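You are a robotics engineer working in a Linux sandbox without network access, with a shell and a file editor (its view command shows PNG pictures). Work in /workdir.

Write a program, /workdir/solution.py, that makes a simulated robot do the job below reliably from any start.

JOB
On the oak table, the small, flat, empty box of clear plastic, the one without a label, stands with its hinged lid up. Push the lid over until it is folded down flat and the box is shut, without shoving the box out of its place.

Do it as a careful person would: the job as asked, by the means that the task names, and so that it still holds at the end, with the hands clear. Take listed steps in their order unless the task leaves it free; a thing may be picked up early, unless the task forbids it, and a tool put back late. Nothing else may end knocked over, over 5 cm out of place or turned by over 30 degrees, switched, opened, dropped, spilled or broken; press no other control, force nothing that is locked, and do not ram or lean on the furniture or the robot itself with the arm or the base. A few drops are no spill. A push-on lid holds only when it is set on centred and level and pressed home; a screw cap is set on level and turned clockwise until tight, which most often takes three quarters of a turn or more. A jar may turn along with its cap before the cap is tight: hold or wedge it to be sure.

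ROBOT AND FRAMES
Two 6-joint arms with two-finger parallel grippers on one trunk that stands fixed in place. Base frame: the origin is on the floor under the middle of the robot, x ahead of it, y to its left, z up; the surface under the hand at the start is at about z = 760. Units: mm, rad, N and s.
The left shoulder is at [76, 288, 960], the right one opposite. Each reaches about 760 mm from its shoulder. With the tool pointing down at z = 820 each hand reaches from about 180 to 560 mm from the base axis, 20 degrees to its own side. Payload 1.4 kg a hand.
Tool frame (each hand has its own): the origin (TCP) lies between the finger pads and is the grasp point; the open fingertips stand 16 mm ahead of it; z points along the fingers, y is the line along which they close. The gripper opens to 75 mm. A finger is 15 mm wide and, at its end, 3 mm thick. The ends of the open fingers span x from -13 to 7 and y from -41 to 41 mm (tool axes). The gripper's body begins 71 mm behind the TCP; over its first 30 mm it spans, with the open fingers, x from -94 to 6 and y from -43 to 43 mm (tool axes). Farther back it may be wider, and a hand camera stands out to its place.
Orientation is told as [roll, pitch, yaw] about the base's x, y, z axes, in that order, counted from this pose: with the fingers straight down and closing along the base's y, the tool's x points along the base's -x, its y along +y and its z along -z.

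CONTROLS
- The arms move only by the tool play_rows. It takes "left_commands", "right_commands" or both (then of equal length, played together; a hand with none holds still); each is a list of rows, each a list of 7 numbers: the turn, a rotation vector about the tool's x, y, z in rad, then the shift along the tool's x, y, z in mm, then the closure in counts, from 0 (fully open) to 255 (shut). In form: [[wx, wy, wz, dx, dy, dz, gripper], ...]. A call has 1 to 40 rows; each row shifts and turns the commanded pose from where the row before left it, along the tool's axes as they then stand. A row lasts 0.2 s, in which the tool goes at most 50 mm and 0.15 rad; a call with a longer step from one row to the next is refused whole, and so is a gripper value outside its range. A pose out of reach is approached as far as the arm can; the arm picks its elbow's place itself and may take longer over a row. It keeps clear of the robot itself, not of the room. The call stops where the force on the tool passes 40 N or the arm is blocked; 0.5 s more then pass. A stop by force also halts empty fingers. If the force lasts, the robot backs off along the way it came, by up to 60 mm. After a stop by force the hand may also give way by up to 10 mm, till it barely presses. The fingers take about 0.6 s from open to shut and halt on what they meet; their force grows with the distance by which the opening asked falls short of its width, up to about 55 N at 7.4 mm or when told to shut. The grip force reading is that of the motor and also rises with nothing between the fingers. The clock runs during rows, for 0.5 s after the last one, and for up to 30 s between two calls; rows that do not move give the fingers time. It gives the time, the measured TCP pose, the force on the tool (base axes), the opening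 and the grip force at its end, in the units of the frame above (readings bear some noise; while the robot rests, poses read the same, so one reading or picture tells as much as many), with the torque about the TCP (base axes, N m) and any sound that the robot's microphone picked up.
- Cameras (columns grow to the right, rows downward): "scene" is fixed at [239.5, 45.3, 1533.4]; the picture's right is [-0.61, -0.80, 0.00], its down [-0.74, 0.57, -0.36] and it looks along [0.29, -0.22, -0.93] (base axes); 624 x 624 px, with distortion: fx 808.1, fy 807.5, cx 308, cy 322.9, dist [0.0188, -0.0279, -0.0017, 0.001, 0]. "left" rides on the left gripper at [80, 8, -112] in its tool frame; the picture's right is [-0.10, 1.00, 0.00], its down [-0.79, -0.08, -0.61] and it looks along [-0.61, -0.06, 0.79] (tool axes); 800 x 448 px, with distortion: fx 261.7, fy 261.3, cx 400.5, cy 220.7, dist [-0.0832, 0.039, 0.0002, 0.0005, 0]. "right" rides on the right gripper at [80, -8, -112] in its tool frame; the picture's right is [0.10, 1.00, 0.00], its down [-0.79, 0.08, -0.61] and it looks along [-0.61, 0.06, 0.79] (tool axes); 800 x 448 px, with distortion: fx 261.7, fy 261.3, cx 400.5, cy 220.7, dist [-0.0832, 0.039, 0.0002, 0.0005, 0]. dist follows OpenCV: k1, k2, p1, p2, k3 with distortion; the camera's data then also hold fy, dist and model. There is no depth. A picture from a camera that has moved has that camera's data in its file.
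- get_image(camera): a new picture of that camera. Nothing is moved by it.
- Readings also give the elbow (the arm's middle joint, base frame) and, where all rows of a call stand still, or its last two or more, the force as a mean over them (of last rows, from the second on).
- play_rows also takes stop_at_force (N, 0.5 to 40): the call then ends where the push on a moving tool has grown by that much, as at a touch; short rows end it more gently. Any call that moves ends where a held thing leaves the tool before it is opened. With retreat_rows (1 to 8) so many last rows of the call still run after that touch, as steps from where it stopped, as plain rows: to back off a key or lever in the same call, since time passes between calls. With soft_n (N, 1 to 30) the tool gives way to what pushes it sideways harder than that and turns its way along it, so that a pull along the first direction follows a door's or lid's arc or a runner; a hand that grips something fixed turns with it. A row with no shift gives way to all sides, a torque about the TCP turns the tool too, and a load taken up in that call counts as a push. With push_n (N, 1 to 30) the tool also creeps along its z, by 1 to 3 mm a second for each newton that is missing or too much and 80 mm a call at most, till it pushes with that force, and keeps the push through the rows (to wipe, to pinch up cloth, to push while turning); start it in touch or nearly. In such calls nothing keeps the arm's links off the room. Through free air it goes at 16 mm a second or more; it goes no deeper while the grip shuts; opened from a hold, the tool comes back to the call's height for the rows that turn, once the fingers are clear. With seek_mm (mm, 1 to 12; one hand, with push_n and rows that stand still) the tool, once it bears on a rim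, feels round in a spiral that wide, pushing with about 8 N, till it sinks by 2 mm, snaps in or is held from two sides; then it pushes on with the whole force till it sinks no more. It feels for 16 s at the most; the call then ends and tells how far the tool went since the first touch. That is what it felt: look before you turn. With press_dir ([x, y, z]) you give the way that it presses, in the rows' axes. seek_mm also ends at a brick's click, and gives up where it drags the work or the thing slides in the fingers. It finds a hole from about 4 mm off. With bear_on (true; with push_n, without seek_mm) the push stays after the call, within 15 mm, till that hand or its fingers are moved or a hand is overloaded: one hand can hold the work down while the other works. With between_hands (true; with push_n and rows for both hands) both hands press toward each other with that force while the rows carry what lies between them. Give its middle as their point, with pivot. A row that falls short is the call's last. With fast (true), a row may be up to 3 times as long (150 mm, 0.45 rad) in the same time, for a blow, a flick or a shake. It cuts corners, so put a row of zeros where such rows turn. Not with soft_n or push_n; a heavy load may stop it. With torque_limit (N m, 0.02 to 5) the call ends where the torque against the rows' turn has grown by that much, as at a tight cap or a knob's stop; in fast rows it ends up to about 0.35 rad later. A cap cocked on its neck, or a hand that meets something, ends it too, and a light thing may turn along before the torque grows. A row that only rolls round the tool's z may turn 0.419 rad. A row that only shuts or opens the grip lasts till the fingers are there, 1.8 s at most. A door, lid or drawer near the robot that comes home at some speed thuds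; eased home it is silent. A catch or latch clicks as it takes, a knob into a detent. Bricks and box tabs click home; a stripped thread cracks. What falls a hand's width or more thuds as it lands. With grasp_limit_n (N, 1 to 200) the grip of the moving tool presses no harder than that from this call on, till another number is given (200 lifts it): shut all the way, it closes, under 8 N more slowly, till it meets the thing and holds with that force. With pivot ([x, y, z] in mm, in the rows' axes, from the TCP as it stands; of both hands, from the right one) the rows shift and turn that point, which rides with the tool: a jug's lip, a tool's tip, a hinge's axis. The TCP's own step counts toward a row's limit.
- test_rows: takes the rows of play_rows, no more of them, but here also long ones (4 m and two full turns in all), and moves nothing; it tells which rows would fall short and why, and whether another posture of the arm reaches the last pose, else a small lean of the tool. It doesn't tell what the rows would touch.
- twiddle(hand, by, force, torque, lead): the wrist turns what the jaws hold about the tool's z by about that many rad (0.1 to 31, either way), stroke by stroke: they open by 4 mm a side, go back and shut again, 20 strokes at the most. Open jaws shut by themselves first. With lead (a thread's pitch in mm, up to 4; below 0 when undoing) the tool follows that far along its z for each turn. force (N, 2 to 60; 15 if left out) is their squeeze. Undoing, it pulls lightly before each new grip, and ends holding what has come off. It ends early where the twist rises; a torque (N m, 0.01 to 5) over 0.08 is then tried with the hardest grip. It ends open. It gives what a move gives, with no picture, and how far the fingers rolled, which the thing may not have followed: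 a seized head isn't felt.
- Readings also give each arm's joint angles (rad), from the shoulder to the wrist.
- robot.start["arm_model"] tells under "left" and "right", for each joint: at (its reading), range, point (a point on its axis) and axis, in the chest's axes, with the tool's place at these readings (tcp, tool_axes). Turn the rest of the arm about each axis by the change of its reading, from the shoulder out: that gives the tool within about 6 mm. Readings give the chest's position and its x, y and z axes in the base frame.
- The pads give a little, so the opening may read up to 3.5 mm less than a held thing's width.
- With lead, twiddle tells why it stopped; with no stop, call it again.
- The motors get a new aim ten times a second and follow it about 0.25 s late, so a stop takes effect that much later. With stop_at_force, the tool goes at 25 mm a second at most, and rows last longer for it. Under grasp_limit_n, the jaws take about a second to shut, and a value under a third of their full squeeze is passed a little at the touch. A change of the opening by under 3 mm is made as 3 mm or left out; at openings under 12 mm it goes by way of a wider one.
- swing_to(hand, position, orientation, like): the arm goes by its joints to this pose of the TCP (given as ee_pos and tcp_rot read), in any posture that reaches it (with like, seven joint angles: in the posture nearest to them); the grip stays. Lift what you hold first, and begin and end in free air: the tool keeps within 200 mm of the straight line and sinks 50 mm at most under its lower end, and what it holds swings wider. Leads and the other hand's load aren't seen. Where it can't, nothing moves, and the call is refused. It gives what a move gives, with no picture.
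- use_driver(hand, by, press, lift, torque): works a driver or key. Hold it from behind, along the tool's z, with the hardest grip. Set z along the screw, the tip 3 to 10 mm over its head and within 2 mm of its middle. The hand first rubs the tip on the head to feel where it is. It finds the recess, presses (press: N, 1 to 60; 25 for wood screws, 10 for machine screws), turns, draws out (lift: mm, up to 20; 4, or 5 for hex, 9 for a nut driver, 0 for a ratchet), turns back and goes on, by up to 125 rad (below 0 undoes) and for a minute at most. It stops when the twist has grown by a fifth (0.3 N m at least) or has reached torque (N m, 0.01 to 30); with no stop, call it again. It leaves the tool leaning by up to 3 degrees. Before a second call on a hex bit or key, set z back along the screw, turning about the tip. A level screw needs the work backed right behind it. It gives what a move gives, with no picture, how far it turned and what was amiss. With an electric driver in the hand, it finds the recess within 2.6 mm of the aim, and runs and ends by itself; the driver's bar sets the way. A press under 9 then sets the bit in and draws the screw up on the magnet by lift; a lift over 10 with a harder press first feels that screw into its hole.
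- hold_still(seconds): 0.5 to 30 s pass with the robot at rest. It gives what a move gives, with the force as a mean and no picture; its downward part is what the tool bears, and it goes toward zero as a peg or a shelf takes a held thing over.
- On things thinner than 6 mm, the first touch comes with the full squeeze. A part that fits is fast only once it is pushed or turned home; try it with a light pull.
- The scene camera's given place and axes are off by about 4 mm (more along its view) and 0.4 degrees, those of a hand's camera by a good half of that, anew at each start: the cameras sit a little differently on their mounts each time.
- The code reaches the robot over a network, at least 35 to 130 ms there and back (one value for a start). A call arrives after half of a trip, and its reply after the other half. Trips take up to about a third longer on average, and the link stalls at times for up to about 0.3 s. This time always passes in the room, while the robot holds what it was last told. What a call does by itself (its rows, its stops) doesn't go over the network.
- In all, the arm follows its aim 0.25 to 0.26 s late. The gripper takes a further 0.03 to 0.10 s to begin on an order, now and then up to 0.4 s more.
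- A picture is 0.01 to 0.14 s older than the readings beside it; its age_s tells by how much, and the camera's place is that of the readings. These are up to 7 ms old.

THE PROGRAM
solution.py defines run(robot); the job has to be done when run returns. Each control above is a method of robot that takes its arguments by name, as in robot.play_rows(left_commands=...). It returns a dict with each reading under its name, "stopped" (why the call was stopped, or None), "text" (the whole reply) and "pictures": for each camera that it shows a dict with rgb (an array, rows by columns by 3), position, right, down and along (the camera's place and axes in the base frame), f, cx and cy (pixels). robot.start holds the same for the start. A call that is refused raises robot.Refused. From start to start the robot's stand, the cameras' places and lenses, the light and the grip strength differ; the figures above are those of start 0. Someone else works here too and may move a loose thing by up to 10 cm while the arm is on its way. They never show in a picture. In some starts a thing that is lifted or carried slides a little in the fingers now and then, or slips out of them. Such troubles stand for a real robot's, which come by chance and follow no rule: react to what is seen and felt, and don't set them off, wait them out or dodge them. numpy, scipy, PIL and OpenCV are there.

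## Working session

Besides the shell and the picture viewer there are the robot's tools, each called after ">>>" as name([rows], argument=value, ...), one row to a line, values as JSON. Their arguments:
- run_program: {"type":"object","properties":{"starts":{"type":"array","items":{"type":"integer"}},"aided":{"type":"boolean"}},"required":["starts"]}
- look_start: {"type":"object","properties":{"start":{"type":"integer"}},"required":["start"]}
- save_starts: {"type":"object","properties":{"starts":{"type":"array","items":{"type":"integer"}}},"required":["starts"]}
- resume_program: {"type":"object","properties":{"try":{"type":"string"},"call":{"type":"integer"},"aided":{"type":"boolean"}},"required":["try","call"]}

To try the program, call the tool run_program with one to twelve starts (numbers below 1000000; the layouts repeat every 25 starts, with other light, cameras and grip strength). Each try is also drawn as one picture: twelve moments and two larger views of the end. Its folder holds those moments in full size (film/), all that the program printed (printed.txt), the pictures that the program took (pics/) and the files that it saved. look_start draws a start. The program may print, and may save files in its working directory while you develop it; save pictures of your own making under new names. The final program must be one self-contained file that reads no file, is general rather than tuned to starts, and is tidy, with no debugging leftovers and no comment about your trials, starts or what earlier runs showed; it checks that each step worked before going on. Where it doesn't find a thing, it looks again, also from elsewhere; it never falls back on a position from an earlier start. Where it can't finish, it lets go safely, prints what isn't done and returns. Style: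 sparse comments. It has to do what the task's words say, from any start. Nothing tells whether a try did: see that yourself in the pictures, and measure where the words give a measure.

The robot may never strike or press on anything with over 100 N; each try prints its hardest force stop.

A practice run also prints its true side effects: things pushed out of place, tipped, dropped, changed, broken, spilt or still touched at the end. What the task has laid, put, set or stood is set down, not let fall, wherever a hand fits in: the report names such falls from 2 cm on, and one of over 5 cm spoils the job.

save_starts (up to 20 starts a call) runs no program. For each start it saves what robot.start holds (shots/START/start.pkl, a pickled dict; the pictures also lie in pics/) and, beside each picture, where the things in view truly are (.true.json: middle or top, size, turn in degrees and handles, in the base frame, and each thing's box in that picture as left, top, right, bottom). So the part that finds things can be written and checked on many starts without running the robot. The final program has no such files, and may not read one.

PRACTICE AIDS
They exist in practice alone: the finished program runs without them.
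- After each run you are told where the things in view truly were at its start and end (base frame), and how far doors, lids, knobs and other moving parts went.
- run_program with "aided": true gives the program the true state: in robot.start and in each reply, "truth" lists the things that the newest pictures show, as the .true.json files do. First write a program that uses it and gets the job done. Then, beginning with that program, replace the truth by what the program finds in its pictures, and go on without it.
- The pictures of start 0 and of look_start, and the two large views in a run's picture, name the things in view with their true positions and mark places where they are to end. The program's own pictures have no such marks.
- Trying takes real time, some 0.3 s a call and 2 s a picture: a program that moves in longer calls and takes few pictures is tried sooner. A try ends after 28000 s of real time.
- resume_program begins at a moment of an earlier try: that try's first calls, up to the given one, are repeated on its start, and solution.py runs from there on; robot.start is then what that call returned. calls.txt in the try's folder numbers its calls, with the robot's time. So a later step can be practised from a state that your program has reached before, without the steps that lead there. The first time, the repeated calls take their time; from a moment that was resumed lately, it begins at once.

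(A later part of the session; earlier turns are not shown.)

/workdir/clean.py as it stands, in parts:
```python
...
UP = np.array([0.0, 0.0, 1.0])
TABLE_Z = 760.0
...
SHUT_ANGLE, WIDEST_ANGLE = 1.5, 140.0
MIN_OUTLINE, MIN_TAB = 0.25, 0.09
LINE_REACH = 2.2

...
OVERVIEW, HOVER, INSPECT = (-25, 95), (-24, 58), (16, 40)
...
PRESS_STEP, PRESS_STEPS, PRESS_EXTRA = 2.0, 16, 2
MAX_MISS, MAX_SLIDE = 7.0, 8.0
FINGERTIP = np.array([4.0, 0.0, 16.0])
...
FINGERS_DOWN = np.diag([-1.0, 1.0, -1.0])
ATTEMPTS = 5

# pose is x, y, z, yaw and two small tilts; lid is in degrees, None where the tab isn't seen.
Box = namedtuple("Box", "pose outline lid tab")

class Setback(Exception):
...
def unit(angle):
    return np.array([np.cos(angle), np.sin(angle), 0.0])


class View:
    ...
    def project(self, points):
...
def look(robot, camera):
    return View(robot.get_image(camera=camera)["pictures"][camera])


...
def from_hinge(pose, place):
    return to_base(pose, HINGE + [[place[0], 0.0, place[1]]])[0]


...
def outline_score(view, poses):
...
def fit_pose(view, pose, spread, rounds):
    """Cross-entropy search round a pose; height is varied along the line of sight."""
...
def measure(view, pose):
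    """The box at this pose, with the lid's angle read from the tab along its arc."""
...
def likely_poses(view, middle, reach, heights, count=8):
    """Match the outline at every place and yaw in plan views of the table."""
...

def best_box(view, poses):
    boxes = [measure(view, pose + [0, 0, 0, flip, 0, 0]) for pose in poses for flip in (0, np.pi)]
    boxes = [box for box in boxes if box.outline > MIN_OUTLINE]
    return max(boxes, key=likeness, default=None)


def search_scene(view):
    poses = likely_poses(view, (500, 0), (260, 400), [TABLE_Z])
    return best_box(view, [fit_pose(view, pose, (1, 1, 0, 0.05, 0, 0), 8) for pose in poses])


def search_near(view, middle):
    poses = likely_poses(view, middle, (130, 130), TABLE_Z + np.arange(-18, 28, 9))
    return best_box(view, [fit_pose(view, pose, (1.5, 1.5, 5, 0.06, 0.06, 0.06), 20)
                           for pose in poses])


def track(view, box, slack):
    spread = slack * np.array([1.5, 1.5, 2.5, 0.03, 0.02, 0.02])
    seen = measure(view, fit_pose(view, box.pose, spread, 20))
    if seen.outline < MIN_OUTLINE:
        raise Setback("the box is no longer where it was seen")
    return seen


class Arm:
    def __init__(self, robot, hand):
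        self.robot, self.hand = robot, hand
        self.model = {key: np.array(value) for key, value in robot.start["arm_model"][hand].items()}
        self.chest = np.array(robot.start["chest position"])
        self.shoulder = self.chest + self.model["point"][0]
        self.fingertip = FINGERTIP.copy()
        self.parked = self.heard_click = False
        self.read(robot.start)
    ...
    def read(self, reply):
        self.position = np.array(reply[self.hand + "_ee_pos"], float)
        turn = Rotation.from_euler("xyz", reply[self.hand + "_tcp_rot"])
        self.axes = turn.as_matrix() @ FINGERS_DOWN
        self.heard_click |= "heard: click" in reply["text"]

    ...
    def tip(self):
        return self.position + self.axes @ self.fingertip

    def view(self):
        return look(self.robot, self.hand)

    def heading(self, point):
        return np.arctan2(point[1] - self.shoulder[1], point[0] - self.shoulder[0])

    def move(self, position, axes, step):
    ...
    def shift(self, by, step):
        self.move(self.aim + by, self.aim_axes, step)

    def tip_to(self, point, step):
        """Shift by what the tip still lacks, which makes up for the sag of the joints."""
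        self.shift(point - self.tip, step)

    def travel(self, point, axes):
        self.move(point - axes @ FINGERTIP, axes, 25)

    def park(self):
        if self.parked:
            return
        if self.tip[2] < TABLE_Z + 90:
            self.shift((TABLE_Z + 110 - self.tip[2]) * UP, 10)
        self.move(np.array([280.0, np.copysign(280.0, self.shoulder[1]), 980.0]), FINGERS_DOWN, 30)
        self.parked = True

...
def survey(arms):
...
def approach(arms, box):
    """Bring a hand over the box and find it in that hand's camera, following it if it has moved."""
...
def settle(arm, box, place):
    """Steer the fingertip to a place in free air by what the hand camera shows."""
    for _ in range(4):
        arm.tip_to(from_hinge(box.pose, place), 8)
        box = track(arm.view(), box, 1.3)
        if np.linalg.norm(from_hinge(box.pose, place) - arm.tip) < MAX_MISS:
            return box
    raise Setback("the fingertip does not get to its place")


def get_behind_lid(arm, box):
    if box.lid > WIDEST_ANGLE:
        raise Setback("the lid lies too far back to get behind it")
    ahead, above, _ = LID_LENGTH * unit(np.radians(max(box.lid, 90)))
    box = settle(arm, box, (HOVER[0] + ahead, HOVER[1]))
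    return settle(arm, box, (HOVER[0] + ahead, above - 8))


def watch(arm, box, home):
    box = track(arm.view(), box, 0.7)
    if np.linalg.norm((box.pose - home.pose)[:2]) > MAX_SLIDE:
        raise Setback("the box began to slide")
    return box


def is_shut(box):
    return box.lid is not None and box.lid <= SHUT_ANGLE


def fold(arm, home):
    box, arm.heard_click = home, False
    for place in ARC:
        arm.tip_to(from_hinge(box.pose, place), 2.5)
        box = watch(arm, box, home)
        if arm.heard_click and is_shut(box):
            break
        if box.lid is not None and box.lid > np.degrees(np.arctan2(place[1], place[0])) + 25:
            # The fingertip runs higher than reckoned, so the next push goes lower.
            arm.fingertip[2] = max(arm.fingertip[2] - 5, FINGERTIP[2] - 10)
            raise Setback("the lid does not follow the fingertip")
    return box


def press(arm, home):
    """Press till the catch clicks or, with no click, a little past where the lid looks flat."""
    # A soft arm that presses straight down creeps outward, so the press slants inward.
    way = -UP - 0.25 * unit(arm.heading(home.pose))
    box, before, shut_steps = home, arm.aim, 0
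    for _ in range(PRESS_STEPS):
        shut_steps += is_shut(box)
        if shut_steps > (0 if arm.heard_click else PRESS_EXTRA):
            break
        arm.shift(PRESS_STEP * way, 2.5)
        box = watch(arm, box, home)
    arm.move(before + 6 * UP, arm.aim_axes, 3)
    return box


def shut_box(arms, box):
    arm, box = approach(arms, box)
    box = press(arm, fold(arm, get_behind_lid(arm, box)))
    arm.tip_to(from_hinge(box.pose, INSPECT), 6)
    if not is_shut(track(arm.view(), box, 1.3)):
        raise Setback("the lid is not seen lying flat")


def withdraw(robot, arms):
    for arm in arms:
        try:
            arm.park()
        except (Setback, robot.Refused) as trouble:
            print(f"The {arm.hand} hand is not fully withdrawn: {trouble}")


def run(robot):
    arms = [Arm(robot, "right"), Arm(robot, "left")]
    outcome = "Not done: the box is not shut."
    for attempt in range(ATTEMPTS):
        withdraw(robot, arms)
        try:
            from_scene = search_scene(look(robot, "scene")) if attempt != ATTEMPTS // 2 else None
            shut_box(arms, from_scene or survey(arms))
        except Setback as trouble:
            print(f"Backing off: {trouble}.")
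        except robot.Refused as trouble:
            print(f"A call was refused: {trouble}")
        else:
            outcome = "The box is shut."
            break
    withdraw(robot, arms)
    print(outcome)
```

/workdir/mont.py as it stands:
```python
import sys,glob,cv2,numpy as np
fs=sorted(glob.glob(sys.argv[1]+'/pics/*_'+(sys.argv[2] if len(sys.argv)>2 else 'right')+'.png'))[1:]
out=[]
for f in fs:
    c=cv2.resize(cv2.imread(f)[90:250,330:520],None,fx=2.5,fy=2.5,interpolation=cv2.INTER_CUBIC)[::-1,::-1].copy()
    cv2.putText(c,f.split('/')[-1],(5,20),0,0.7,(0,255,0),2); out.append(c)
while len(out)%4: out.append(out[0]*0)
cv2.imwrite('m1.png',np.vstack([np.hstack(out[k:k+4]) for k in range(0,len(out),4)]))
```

```bash
cd /workdir && cp clean.py clean_v2.py && cat runs/009_start13/pics/005_right.json; ls runs/009_start13/pics | grep png | tr '\n' ' '; python3 - <<'EOF'
s=open('clean.py').read()
def rep(a,b):
    global s
    assert s.count(a)==1,(a,s.count(a))
    s=s.replace(a,b)
rep('''MIN_OUTLINE, MIN_TAB = 0.25, 0.09
''','''MIN_OUTLINE_FAR, MIN_OUTLINE_NEAR, MIN_TAB = 0.25, 0.35, 0.09
''')
rep('''def best_box(view, poses):''','''def best_box(view, poses, min_outline):''')
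rep('''box.outline > MIN_OUTLINE]''','''box.outline > min_outline]''')
rep('''    return best_box(view, [fit_pose(view, pose, (1, 1, 0, 0.05, 0, 0), 8) for pose in poses])
''','''    poses = [fit_pose(view, pose, (1, 1, 0, 0.05, 0, 0), 8) for pose in poses]
    return best_box(view, poses, MIN_OUTLINE_FAR)
''')
rep('''    return best_box(view, [fit_pose(view, pose, (1.5, 1.5, 5, 0.06, 0.06, 0.06), 20)
                           for pose in poses])
''','''    poses = [fit_pose(view, pose, (1.5, 1.5, 5, 0.06, 0.06, 0.06), 20) for pose in poses]
    return best_box(view, poses, MIN_OUTLINE_NEAR)
''')
a=s.index('def track(');b=s.index('class Arm')
s=s[:a]+'''def track(view, box):
    """Find the box again after a short move, over which it seems to drift by some millimetres."""
    sideways, deep = np.arange(-8, 8.1, 0.8), np.arange(-8, 8.1, 4)
    sight = box.pose[:3] - view.position
    shifts = np.stack(np.meshgrid(sideways, sideways, deep), -1).reshape(-1, 3)
    shifts = shifts @ [[1, 0, 0], [0, 1, 0], sight / np.linalg.norm(sight)]
    poses = box.pose + np.pad(shifts, ((0, 0), (0, 3)))
    nearest = poses[outline_score(view, poses).argmax()]
    seen = measure(view, fit_pose(view, nearest, (0.8, 0.8, 2.5, 0.03, 0.02, 0.02), 20))
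    if seen.outline < MIN_OUTLINE_NEAR:
        raise Setback("the box is no longer where it was seen")
    return seen


'''+s[b:]
s=s.replace('track(arm.view(), box, 1.3)','track(arm.view(), box)').replace('track(arm.view(), box, 0.7)','track(arm.view(), box)')
open('clean.py','w').write(s)
EOF
cat > t9.py <<'EOF'
import sys,glob,json,time,numpy as np,cv2
from multiprocessing import Pool
import clean as S
cv2.setNumThreads(1)
np.set_printoptions(precision=1,suppress=True,linewidth=200)
def load(f):
    d=json.load(open(f[:-4]+'.json')); d['rgb']=cv2.imread(f)[...,::-1]; return S.View(d)
def one(run):
    out=[];box=None;prev=None;rng=np.random.default_rng(1)
    for f in sorted(glob.glob(run+'/pics/*.png')):
        n=f.split('/')[-1]
        if n.startswith('000'): continue
        if 'scene' in n: box=None; continue
        v=load(f); t=time.time()
        if box is None or np.linalg.norm(v.position-prev)>60 or n[4]!=cam:
            box=S.search_near(v,np.array([593,0,760.])); k='S'; rob=''
        else:
            old=box
            try: box=S.track(v,box); k='T'
            except S.Setback: box=None; k='T'
            rob=''
            if box is not None:
                bad=0
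                for i in range(4):
                    p=box.pose+np.r_[rng.uniform(-5,5,3),rng.uniform(-.04,.04,3)]
                    try:
                        b2=S.track(v,box._replace(pose=p)); bad+= np.linalg.norm((b2.pose-box.pose)[:3])>3
                    except S.Setback: bad+=1
                rob='bad %d'%bad
        prev=v.position;cam=n[4]
        out.append((n,k,box,rob))
    return out
if __name__=='__main__':
    runs=sorted(sum([glob.glob(a) for a in sys.argv[1:]],[]))
    for run,out in zip(runs,Pool().map(one,runs)):
        ok=[o for o in out if o[2] is not None]
        print(run,len(out),'lost',[o[0] for o in out if o[2] is None],'min o %.2f min tab %.2f'%(min(o[2].outline for o in ok),min(o[2].tab for o in ok)),'unstable',[(o[0],o[3]) for o in out if o[3] not in('','bad 0')])
        print('    ',[o[2].lid for o in ok] and ' '.join(str(o[2].lid) for o in ok))
EOF
nproc; export OMP_NUM_THREADS=1 OPENBLAS_NUM_THREADS=1; time python3 t9.py 'runs/009_*' 'runs/008_*'
```

```text
000_left.png 000_right.png 000_scene.png 003_scene.png 006_right.png 008_right.png 011_right.png 013_right.png 015_right.png 018_right.png 020_right.png 022_right.png 026_scene.png 029_left.png 033_right.png 036_right.png 041_right.png 044_right.png 046_right.png 049_right.png 051_right.png 053_right.png 056_right.png 058_right.png 060_right.png 063_right.png 067_scene.png 070_left.png 074_right.png 077_right.png 081_scene.png 083_left.png 087_right.png 090_right.png 092_right.png 094_right.png 096_right.png 099_right.png 101_right.png 103_right.png 105_right.png 108_right.png 110_right.png 112_right.png 114_right.png 116_right.png 118_right.png 121_right.png 124_right.png 2
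runs/008_start1 18 lost [] min o 0.53 min tab 0.19 unstable []
     89.0 87.0 87.5 89.0 88.5 89.0 89.0 89.0 73.0 53.0 28.5 12.5 12.5 7.5 0.5 0.0 0.0 0.0
runs/008_start45 23 lost [] min o 0.58 min tab 0.15 unstable []
     87.5 88.5 88.5 89.0 87.5 87.5 88.5 88.5 88.5 88.5 88.5 88.5 88.5 73.5 57.0 30.5 9.0 9.5 8.0 0.0 0.0 0.5 0.0
runs/008_start8 19 lost [] min o 0.52 min tab 0.16 unstable []
     90.0 89.5 89.0 89.5 89.0 89.0 90.0 90.0 75.0 54.5 31.0 13.5 13.0 6.0 4.5 -0.5 -0.5 -0.5 0.0
runs/008_start99 24 lost [] min o 0.51 min tab 0.18 unstable []
     85.5 90.0 89.5 89.5 90.0 89.5 89.5 89.0 89.0 83.0 67.5 46.0 34.5 33.5 30.5 29.0 26.0 17.5 16.0 7.0 0.0 0.0 -0.5 0.0
runs/009_start13 42 lost [] min o 0.49 min tab 0.15 unstable []
     89.0 88.5 89.5 89.5 89.0 88.5 71.5 38.5 39.0 37.0 38.5 46.5 37.5 38.5 38.5 39.5 37.5 39.0 38.5 37.5 34.0 33.5 33.5 34.0 34.5 32.5 34.5 36.0 33.5 34.0 34.5 33.0 34.0 34.0 21.5 15.5 13.0 12.0 10.0 3.5 -0.5 -0.5
runs/009_start14 13 lost [] min o 0.56 min tab 0.18 unstable []
     90.0 89.5 90.0 89.5 89.0 70.0 50.5 22.0 8.0 6.5 5.0 -0.5 0.0
runs/009_start15 14 lost [] min o 0.51 min tab 0.16 unstable []
     86.5 88.0 88.5 90.0 89.5 77.5 50.5 27.5 17.0 10.5 10.5 5.0 -0.5 0.0
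runs/009_start16 19 lost [] min o 0.54 min tab 0.17 unstable []
     91.5 89.5 90.0 91.0 90.0 90.0 90.0 90.0 89.5 79.5 55.5 33.0 21.5 16.5 15.0 10.5 3.0 0.0 -0.5
runs/009_start17 12 lost [] min o 0.53 min tab 0.21 unstable []
     87.5 87.5 88.5 88.5 89.0 68.5 54.5 31.0 9.0 6.5 0.0 0.0
runs/009_start18 14 lost [] min o 0.54 min tab 0.17 unstable []
     86.0 87.0 89.0 89.0 89.0 77.5 60.0 34.5 19.5 16.5 15.5 13.0 0.0 0.5
runs/009_start19 16 lost [] min o 0.56 min tab 0.22 unstable []
     90.5 89.0 89.5 89.5 88.5 84.0 67.0 36.5 26.0 18.0 18.5 17.5 16.5 4.0 -0.5 -0.5
runs/009_start20 18 lost [] min o 0.55 min tab 0.17 unstable []
     90.5 89.0 89.5 89.5 89.0 89.0 89.5 89.5 89.0 76.5 53.5 32.5 17.5 15.0 15.0 12.5 0.5 0.0
runs/009_start21 11 lost [] min o 0.37 min tab 0.18 unstable []
     88.5 87.5 88.5 89.0 86.5 65.0 43.5 24.5 8.0 0.0 -1.0
runs/009_start22 16 lost [] min o 0.50 min tab 0.16 unstable []
     91.5 89.0 89.0 89.0 89.0 89.0 89.5 89.0 69.0 50.5 26.0 9.0 8.0 4.5 0.5 0.5
runs/009_start45 13 lost [] min o 0.60 min tab 0.16 unstable []
     87.5 87.5 88.5 88.5 89.0 89.0 73.5 58.0 30.5 12.0 13.0 0.5 0.0
runs/009_start99 23 lost [] min o 0.49 min tab 0.20 unstable []
     85.5 89.0 88.0 88.5 88.5 89.0 89.0 89.0 89.5 89.5 84.5 65.0 46.0 34.0 33.5 33.0 27.5 24.0 21.5 14.5 5.5 0.5 0.0cat: runs/009_start13/pics/005_right.json: No such file or directory

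real	2m46.460s
user	4m49.952s
sys	0m8.540s
```

```bash
cd /workdir && cut -c1-150 runs/009_start21/trace.txt; cut -c1-150 runs/009_start19/trace.txt; python3 mont.py runs/009_start21
```

```text
search_scene [590.3  34.8 760. ] [24.7  0.   0. ] o0.67 lid 89.5 t0.22
search_near [595.1  37.5 758.9] [25.2 -1.1  1. ] o0.48 lid 88.0 t0.18 right t=9.0 tip [-28.9  -0.1 100.3] lag [-0.7 -1.5  2.9] lean 25 q4 1.09
track [596.1  37.3 757.4] [25.7 -1.1  1.2] o0.45 lid 87.5 t0.20 right t=12.8 tip [-21.8   1.4  64.3] lag [ 1.8 -0.1  7.7] lean 25 q4 1.11
track [594.7  37.1 759.1] [27.2 -0.7  1. ] o0.52 lid 88.5 t0.23 right t=14.8 tip [-21.6   1.6  26.4] lag [2.5 1.3 8.1] lean 25 q4 1.17
track [595.5  36.3 759.1] [27.4 -0.5  1.1] o0.54 lid 88.5 t0.23 right t=16.2 tip [-20.1   1.   21.8] lag [ 0.3 -0.   3. ] lean 25 q4 1.15
track [596.7  35.4 759.1] [26.9 -0.6  1.4] o0.53 lid 86.5 t0.21 right t=18.1 tip [-8.5  2.3 27. ] lag [0.7 1.2 5. ] lean 25 q4 1.04
track [597.4  34.2 759. ] [26.7 -0.6  1.2] o0.48 lid 65.0 t0.21 right t=20.0 tip [ 1.9  2.9 25.8] lag [0.  2.8 5.7] lean 25 q4 0.93
track [597.9  33.5 759.2] [26.8 -0.6  1.7] o0.37 lid 43.5 t0.20 right t=22.0 tip [11.2  0.5 22.5] lag [-0.5  1.9  5.5] lean 25 q4 0.82
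track [599.4  32.6 759. ] [28.6  0.1  0.7] o0.50 lid 25.0 t0.21 right t=23.9 tip [19.8  1.1 16.3] lag [0.6 2.4 5.5] lean 25 q4 0.67
track [599.4  32.3 759.3] [29.2 -0.2  0.5] o0.52 lid 8.0 t0.18 right t=25.5 tip [24.6 -0.5 10.7] lag [2.  2.6 6.5] lean 25 q4 0.61
   >> heard: click
track [598.9  32.4 759.4] [29.5  0.4  0.7] o0.52 lid 0.0 t0.20 right t=26.7 tip [23.2 -0.6  6.3] lag [1.  2.2 4.2] lean 25 q4 0.63
track [598.9  32.9 760.2] [29.5 -0.6  1.3] o0.53 lid -1.0 t0.20 right t=30.2 tip [16.6 -0.7 31.3] lag [ -1.1   1.3 -10.3] lean 25 q4 0.61
search_scene [600.2  43.8 760. ] [22.4  0.   0. ] o0.65 lid 91.0 t0.17
search_near [586.3  29.4 753.5] [26.7  1.6 -2.8] o0.60 lid 90.5 t0.22 right t=9.3 tip [-12.    4.1 104.6] lag [ 0.6 -2.3  4.2] lean 30 q4 1.17
track [587.5  30.1 753.8] [26.3  0.8 -1.8] o0.58 lid 88.5 t0.25 right t=13.8 tip [-23.1   3.7  61.2] lag [0.1 1.4 6.7] lean 30 q4 1.36
track [588.7  31.4 753. ] [27.   1.5 -1.7] o0.63 lid 89.5 t0.29 right t=15.9 tip [-27.    0.2  29.3] lag [-0.6  1.2  7.8] lean 30 q4 1.42
track [589.1  31.1 753.6] [26.6  1.6 -1.6] o0.64 lid 89.5 t0.29 right t=18.1 tip [-16.5  -0.3  22.2] lag [0.2 0.9 3.5] lean 30 q4 1.35
track [589.1  30.9 753.9] [27.   1.2 -1.4] o0.61 lid 89.0 t0.27 right t=19.9 tip [-8.6  0.2 25.5] lag [0.3 0.8 4.1] lean 30 q4 1.30
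track [589.6  30.4 754.5] [27.1  1.2 -1.6] o0.62 lid 84.0 t0.27 right t=22.0 tip [ 1.7  0.7 23.4] lag [0.2 0.9 3.1] lean 30 q4 1.22
track [590.5  30.  754.9] [26.8  1.2 -1.4] o0.59 lid 67.0 t0.33 right t=24.1 tip [11.3  1.1 25.1] lag [0.  1.1 5.6] lean 30 q4 1.13
track [591.2  29.8 756. ] [27.1  1.4 -1.4] o0.60 lid 36.5 t0.29 right t=26.4 tip [20.   0.3 14.1] lag [0.6 1.1 4.7] lean 30 q4 1.05
track [591.2  29.9 755.6] [27.5  1.3 -1.6] o0.57 lid 25.0 t0.34 right t=28.1 tip [23.4 -0.5 11.2] lag [1.1 1.  5.6] lean 30 q4 1.02
track [591.1  30.1 756.2] [27.9  1.  -1.3] o0.57 lid 18.0 t0.33 right t=29.4 tip [24.  -0.6  8.3] lag [1.9 1.6 5.3] lean 30 q4 1.01
track [591.   30.1 756. ] [27.8  1.  -1.2] o0.57 lid 18.5 t0.33 right t=30.8 tip [24.  -0.5  8.4] lag [2.2 1.9 7.2] lean 30 q4 1.01
track [591.   30.1 755.7] [28.4  0.9 -1.1] o0.56 lid 17.0 t0.32 right t=32.1 tip [24.1 -0.6  7.9] lag [2.6 2.1 8.4] lean 30 q4 1.01
track [591.   30.4 755.4] [28.4  0.9 -1.1] o0.57 lid 16.5 t0.29 right t=33.4 tip [24.1 -0.5  7.8] lag [ 3.   2.7 10. ] lean 30 q4 1.02
track [590.5  30.1 755.8] [27.6  0.8 -0.9] o0.56 lid 4.5 t0.22 right t=34.8 tip [24.5 -0.6  4.8] lag [3.3 2.7 9.4] lean 30 q4 1.02
   >> heard: click
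track [590.5  30.6 756.4] [26.9  1.  -1. ] o0.57 lid -0.5 t0.27 right t=36.1 tip [23.6 -0.7  2.1] lag [3.  2.7 9.3] lean 30 q4 1.04
track [587.1  29.7 756.6] [26.5  0.8 -1.6] o0.66 lid -0.5 t0.23 right t=40.9 tip [19.  -0.7 33.2] lag [ -2.6  -0.3 -14. ] lean 30 q4 1.00
```

View /workdir/m1.png

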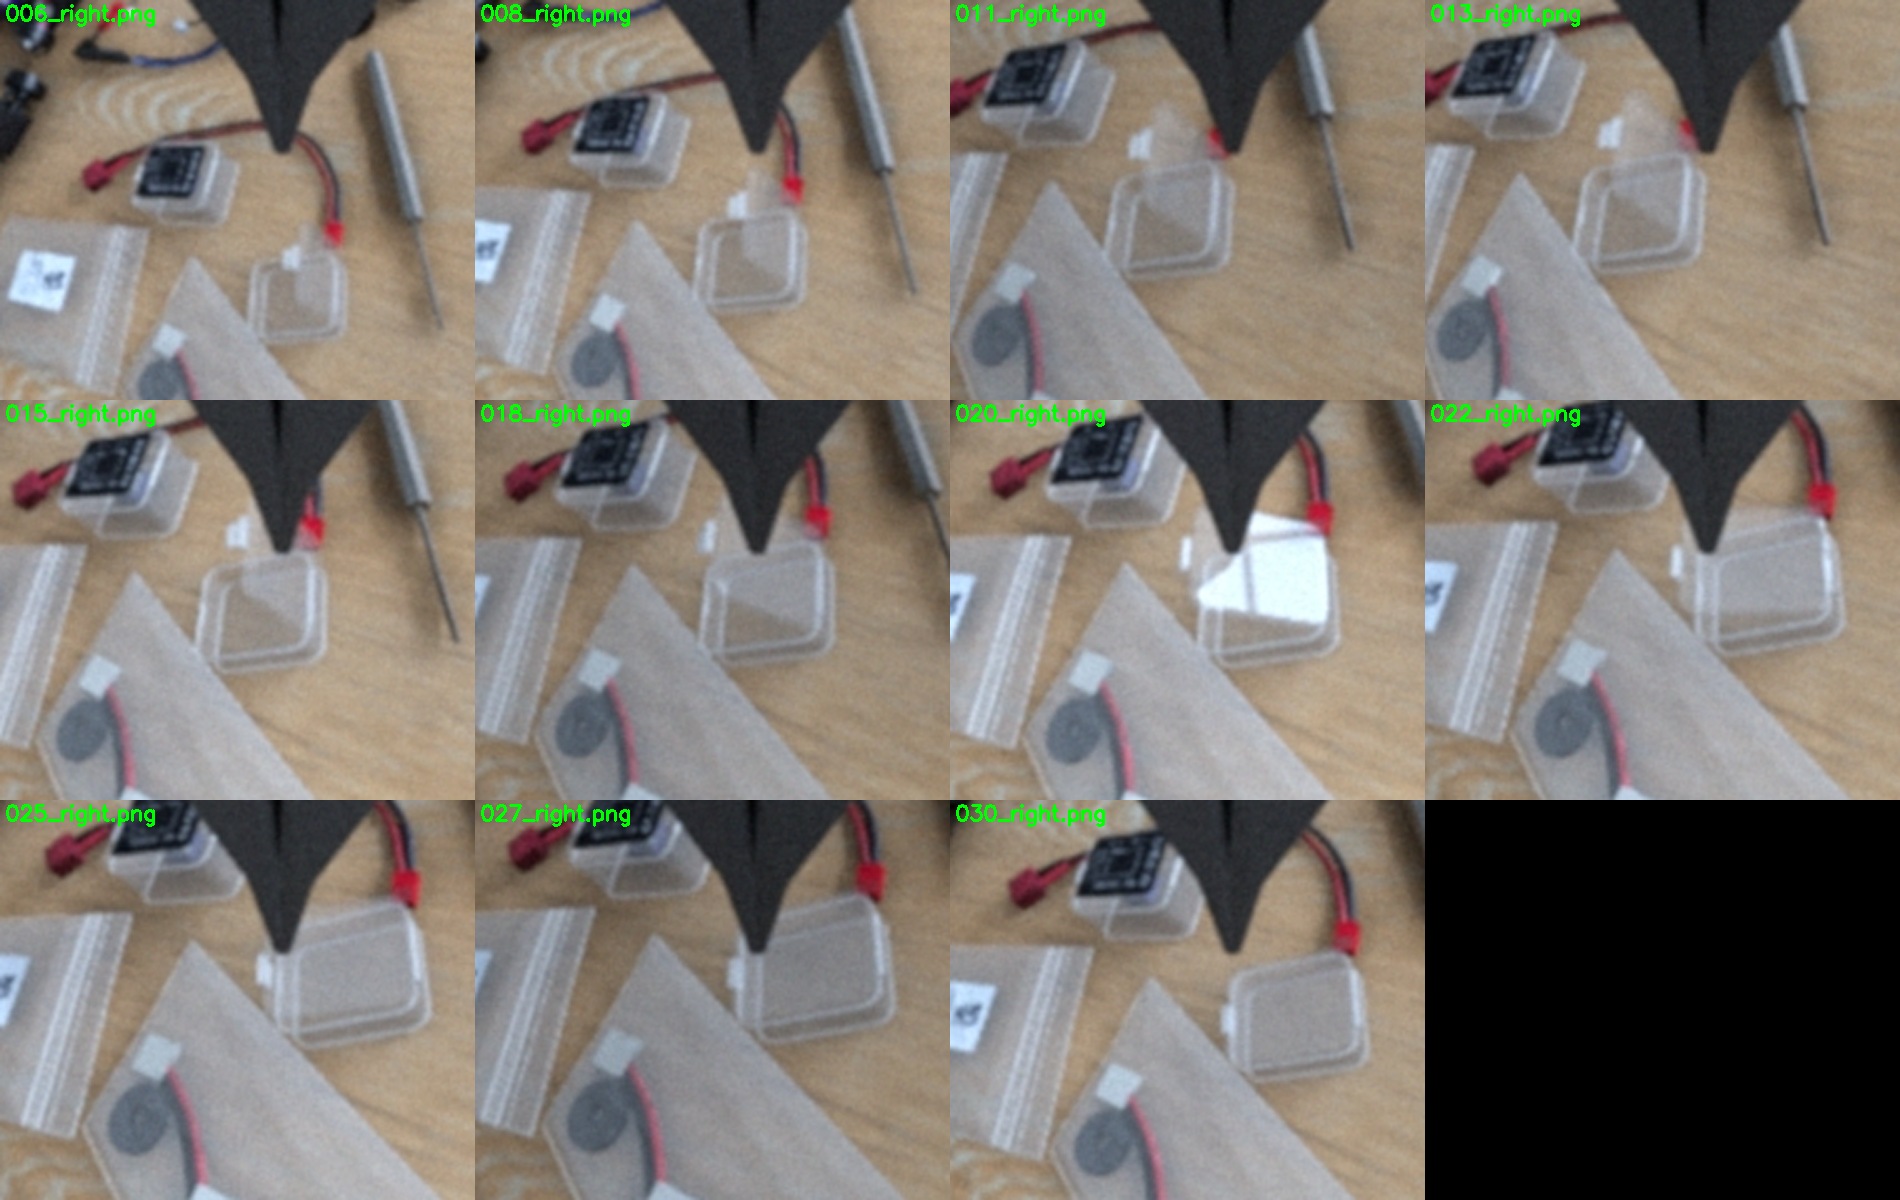

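```bash
cd /workdir && cat > t10.py <<'EOF'
import glob,numpy as np
from multiprocessing import Pool
from t9 import *
S.MIN_OUTLINE_NEAR=-1
def one(run):
    fs=[f for f in sorted(glob.glob(run+'/pics/*_right.png')) if '/000' not in f][:3]
    rng=np.random.default_rng(len(run)+int(run.split('start')[1]));out=[]
    box=S.search_near(load(fs[0]),np.array([593,0,760.]))
    v=load(fs[0])
    ps=[S.fit_pose(v,p,(1.5,1.5,5,.06,.06,.06),20) for p in S.likely_poses(v,box.pose,(130,130),760+np.arange(-18,28,9),count=20)]
    false=max([S.outline_score(v,p[None])[0] for p in ps if np.linalg.norm(v.project(p[:3])-v.project(box.pose[:3]))>25],default=0)
    for f in fs[1:]:
        v=load(f); box=S.track(v,box)
        for d in (12,18,25,40,70):
            for i in range(3):
                p=box.pose+np.r_[d*S.unit(rng.uniform(0,7)),0,0,0]
                b=S.track(v,box._replace(pose=p))
                if np.linalg.norm((b.pose-box.pose)[:3])>3: out.append((d,b.outline,b.tab))
    return out,false
if __name__=='__main__':
    r=Pool().map(one,sorted(glob.glob('runs/009_*')))
    a=np.array(sum([x[0] for x in r],[])); np.set_printoptions(precision=2)
    print('best false in search',np.array([x[1] for x in r]))
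    for d in np.unique(a[:,0]): print(d,np.percentile(a[a[:,0]==d,1],[50,90,100]),np.percentile(a[a[:,0]==d,2],[50,90,100]))
EOF
export OMP_NUM_THREADS=1 OPENBLAS_NUM_THREADS=1; python3 t10.py
```

```text
best false in search [0.29 0.29 0.33 0.27 0.31 0.24 0.25 0.29 0.23 0.26 0.27 0.3 ]
12.0 [0.28 0.33 0.34] [0.03 0.22 0.31]
18.0 [0.12 0.29 0.33] [0.06 0.21 0.28]
25.0 [0.1  0.17 0.23] [0.04 0.17 0.27]
40.0 [0.08 0.17 0.22] [0.04 0.13 0.22]
70.0 [0.06 0.13 0.21] [0.04 0.11 0.14]
```

```bash
cd /workdir && cp clean.py clean_v3.py && python3 - <<'EOF'
s=open('clean.py').read()
def rep(a,b):
    global s
    assert s.count(a)==1,(a,s.count(a))
    s=s.replace(a,b)
rep('''    if seen.outline < MIN_OUTLINE_NEAR:
        raise Setback("the box is no longer where it was seen")
    return seen
''','''    return seen if seen.outline > MIN_OUTLINE_NEAR else Box(box.pose, 0.0, None, 0.0)
''')
rep('''# pose is x, y, z, yaw and two small tilts; lid is in degrees, None where the tab isn't seen.
''','''# pose is x, y, z, yaw and two small tilts; outline and tab tell how well they show, 0 for not
# at all; lid is in degrees, None where the tab isn't seen.
''')
rep('''    def travel(self, point, axes):
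        self.move(point - axes @ FINGERTIP, axes, 25)
''','''    def travel(self, point, axes):
        # A command that was cut short at the edge of reach leaves the aim out of date.
        if np.linalg.norm(self.position - self.aim) > 20:
            self.aim, self.aim_axes = self.position, self.axes
        self.move(point - axes @ FINGERTIP, axes, 28)
''')
rep('''        if self.tip[2] < TABLE_Z + 90:
            self.shift((TABLE_Z + 110 - self.tip[2]) * UP, 10)
        self.move(np.array([280.0, np.copysign(280.0, self.shoulder[1]), 980.0]), FINGERS_DOWN, 30)
''','''        rise = TABLE_Z + 100 - self.tip[2]
        if rise > 0:
            self.shift(rise * (UP - 0.4 * unit(self.heading(self.tip))), 10)
        self.travel(np.array([275, np.copysign(280, self.shoulder[1]), TABLE_Z + 205]), FINGERS_DOWN)
''')
rep('''        box = track(arm.view(), box)
        if np.linalg.norm(from_hinge(box.pose, place) - arm.tip) < MAX_MISS:
''','''        box = track(arm.view(), box)
        if not box.outline:
            raise Setback("the box is no longer where it was seen")
        if np.linalg.norm(from_hinge(box.pose, place) - arm.tip) < MAX_MISS:
''')
rep('''        box = watch(arm, box, home)
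        if arm.heard_click and is_shut(box):
            break
''','''        last, box = box, watch(arm, box, home)
        if has_latched(arm, box):
            break
        # Glare on the lid can hide the box, but only at one angle.
        if not (box.outline or last.outline):
            raise Setback("the box was lost from sight")
''')
rep('''def fold(arm, home):''','''def has_latched(arm, box):
    return arm.heard_click and (box.lid is None or box.lid < 2 * SHUT_ANGLE)


def fold(arm, home):''')
rep('''        if shut_steps > (0 if arm.heard_click else PRESS_EXTRA):''','''        if has_latched(arm, box) or shut_steps > PRESS_EXTRA:''')
a=s.index('def shut_box(');b=s.index('def withdraw(')
s=s[:a]+'''def inspect(arm, box):
    for place in (INSPECT, HOVER):
        arm.tip_to(from_hinge(box.pose, place), 6)
        box = track(arm.view(), box)
        if is_shut(box):
            return
    raise Setback("the lid is not seen lying flat")


'''+s[b:]
a=s.index('def run(')
s=s[:a]+'''def run(robot):
    arms = [Arm(robot, "right"), Arm(robot, "left")]
    box, outcome = None, "Not done: the box was not seen shut."
    for attempt in range(ATTEMPTS):
        withdraw(robot, arms)
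        guess, box = box, None
        try:
            if guess is None and attempt != ATTEMPTS // 2:
                guess = search_scene(look(robot, "scene"))
            arm, box = approach(arms, guess or survey(arms))
            box = get_behind_lid(arm, box)
            box = fold(arm, box)
            box = press(arm, box)
            inspect(arm, box)
        except Setback as trouble:
            print(f"Backing off: {trouble}.")
        except robot.Refused as trouble:
            print(f"A call was refused: {trouble}")
        else:
            outcome = "The box is shut."
            break
    withdraw(robot, arms)
    print(outcome)
'''
open('clean.py','w').write(s)
EOF
cat clean.py hooks.py > solution.py && python3 -c "import solution"; awk 'length>100' clean.py
```

```text
        self.travel(np.array([275, np.copysign(280, self.shoulder[1]), TABLE_Z + 205]), FINGERS_DOWN)
```

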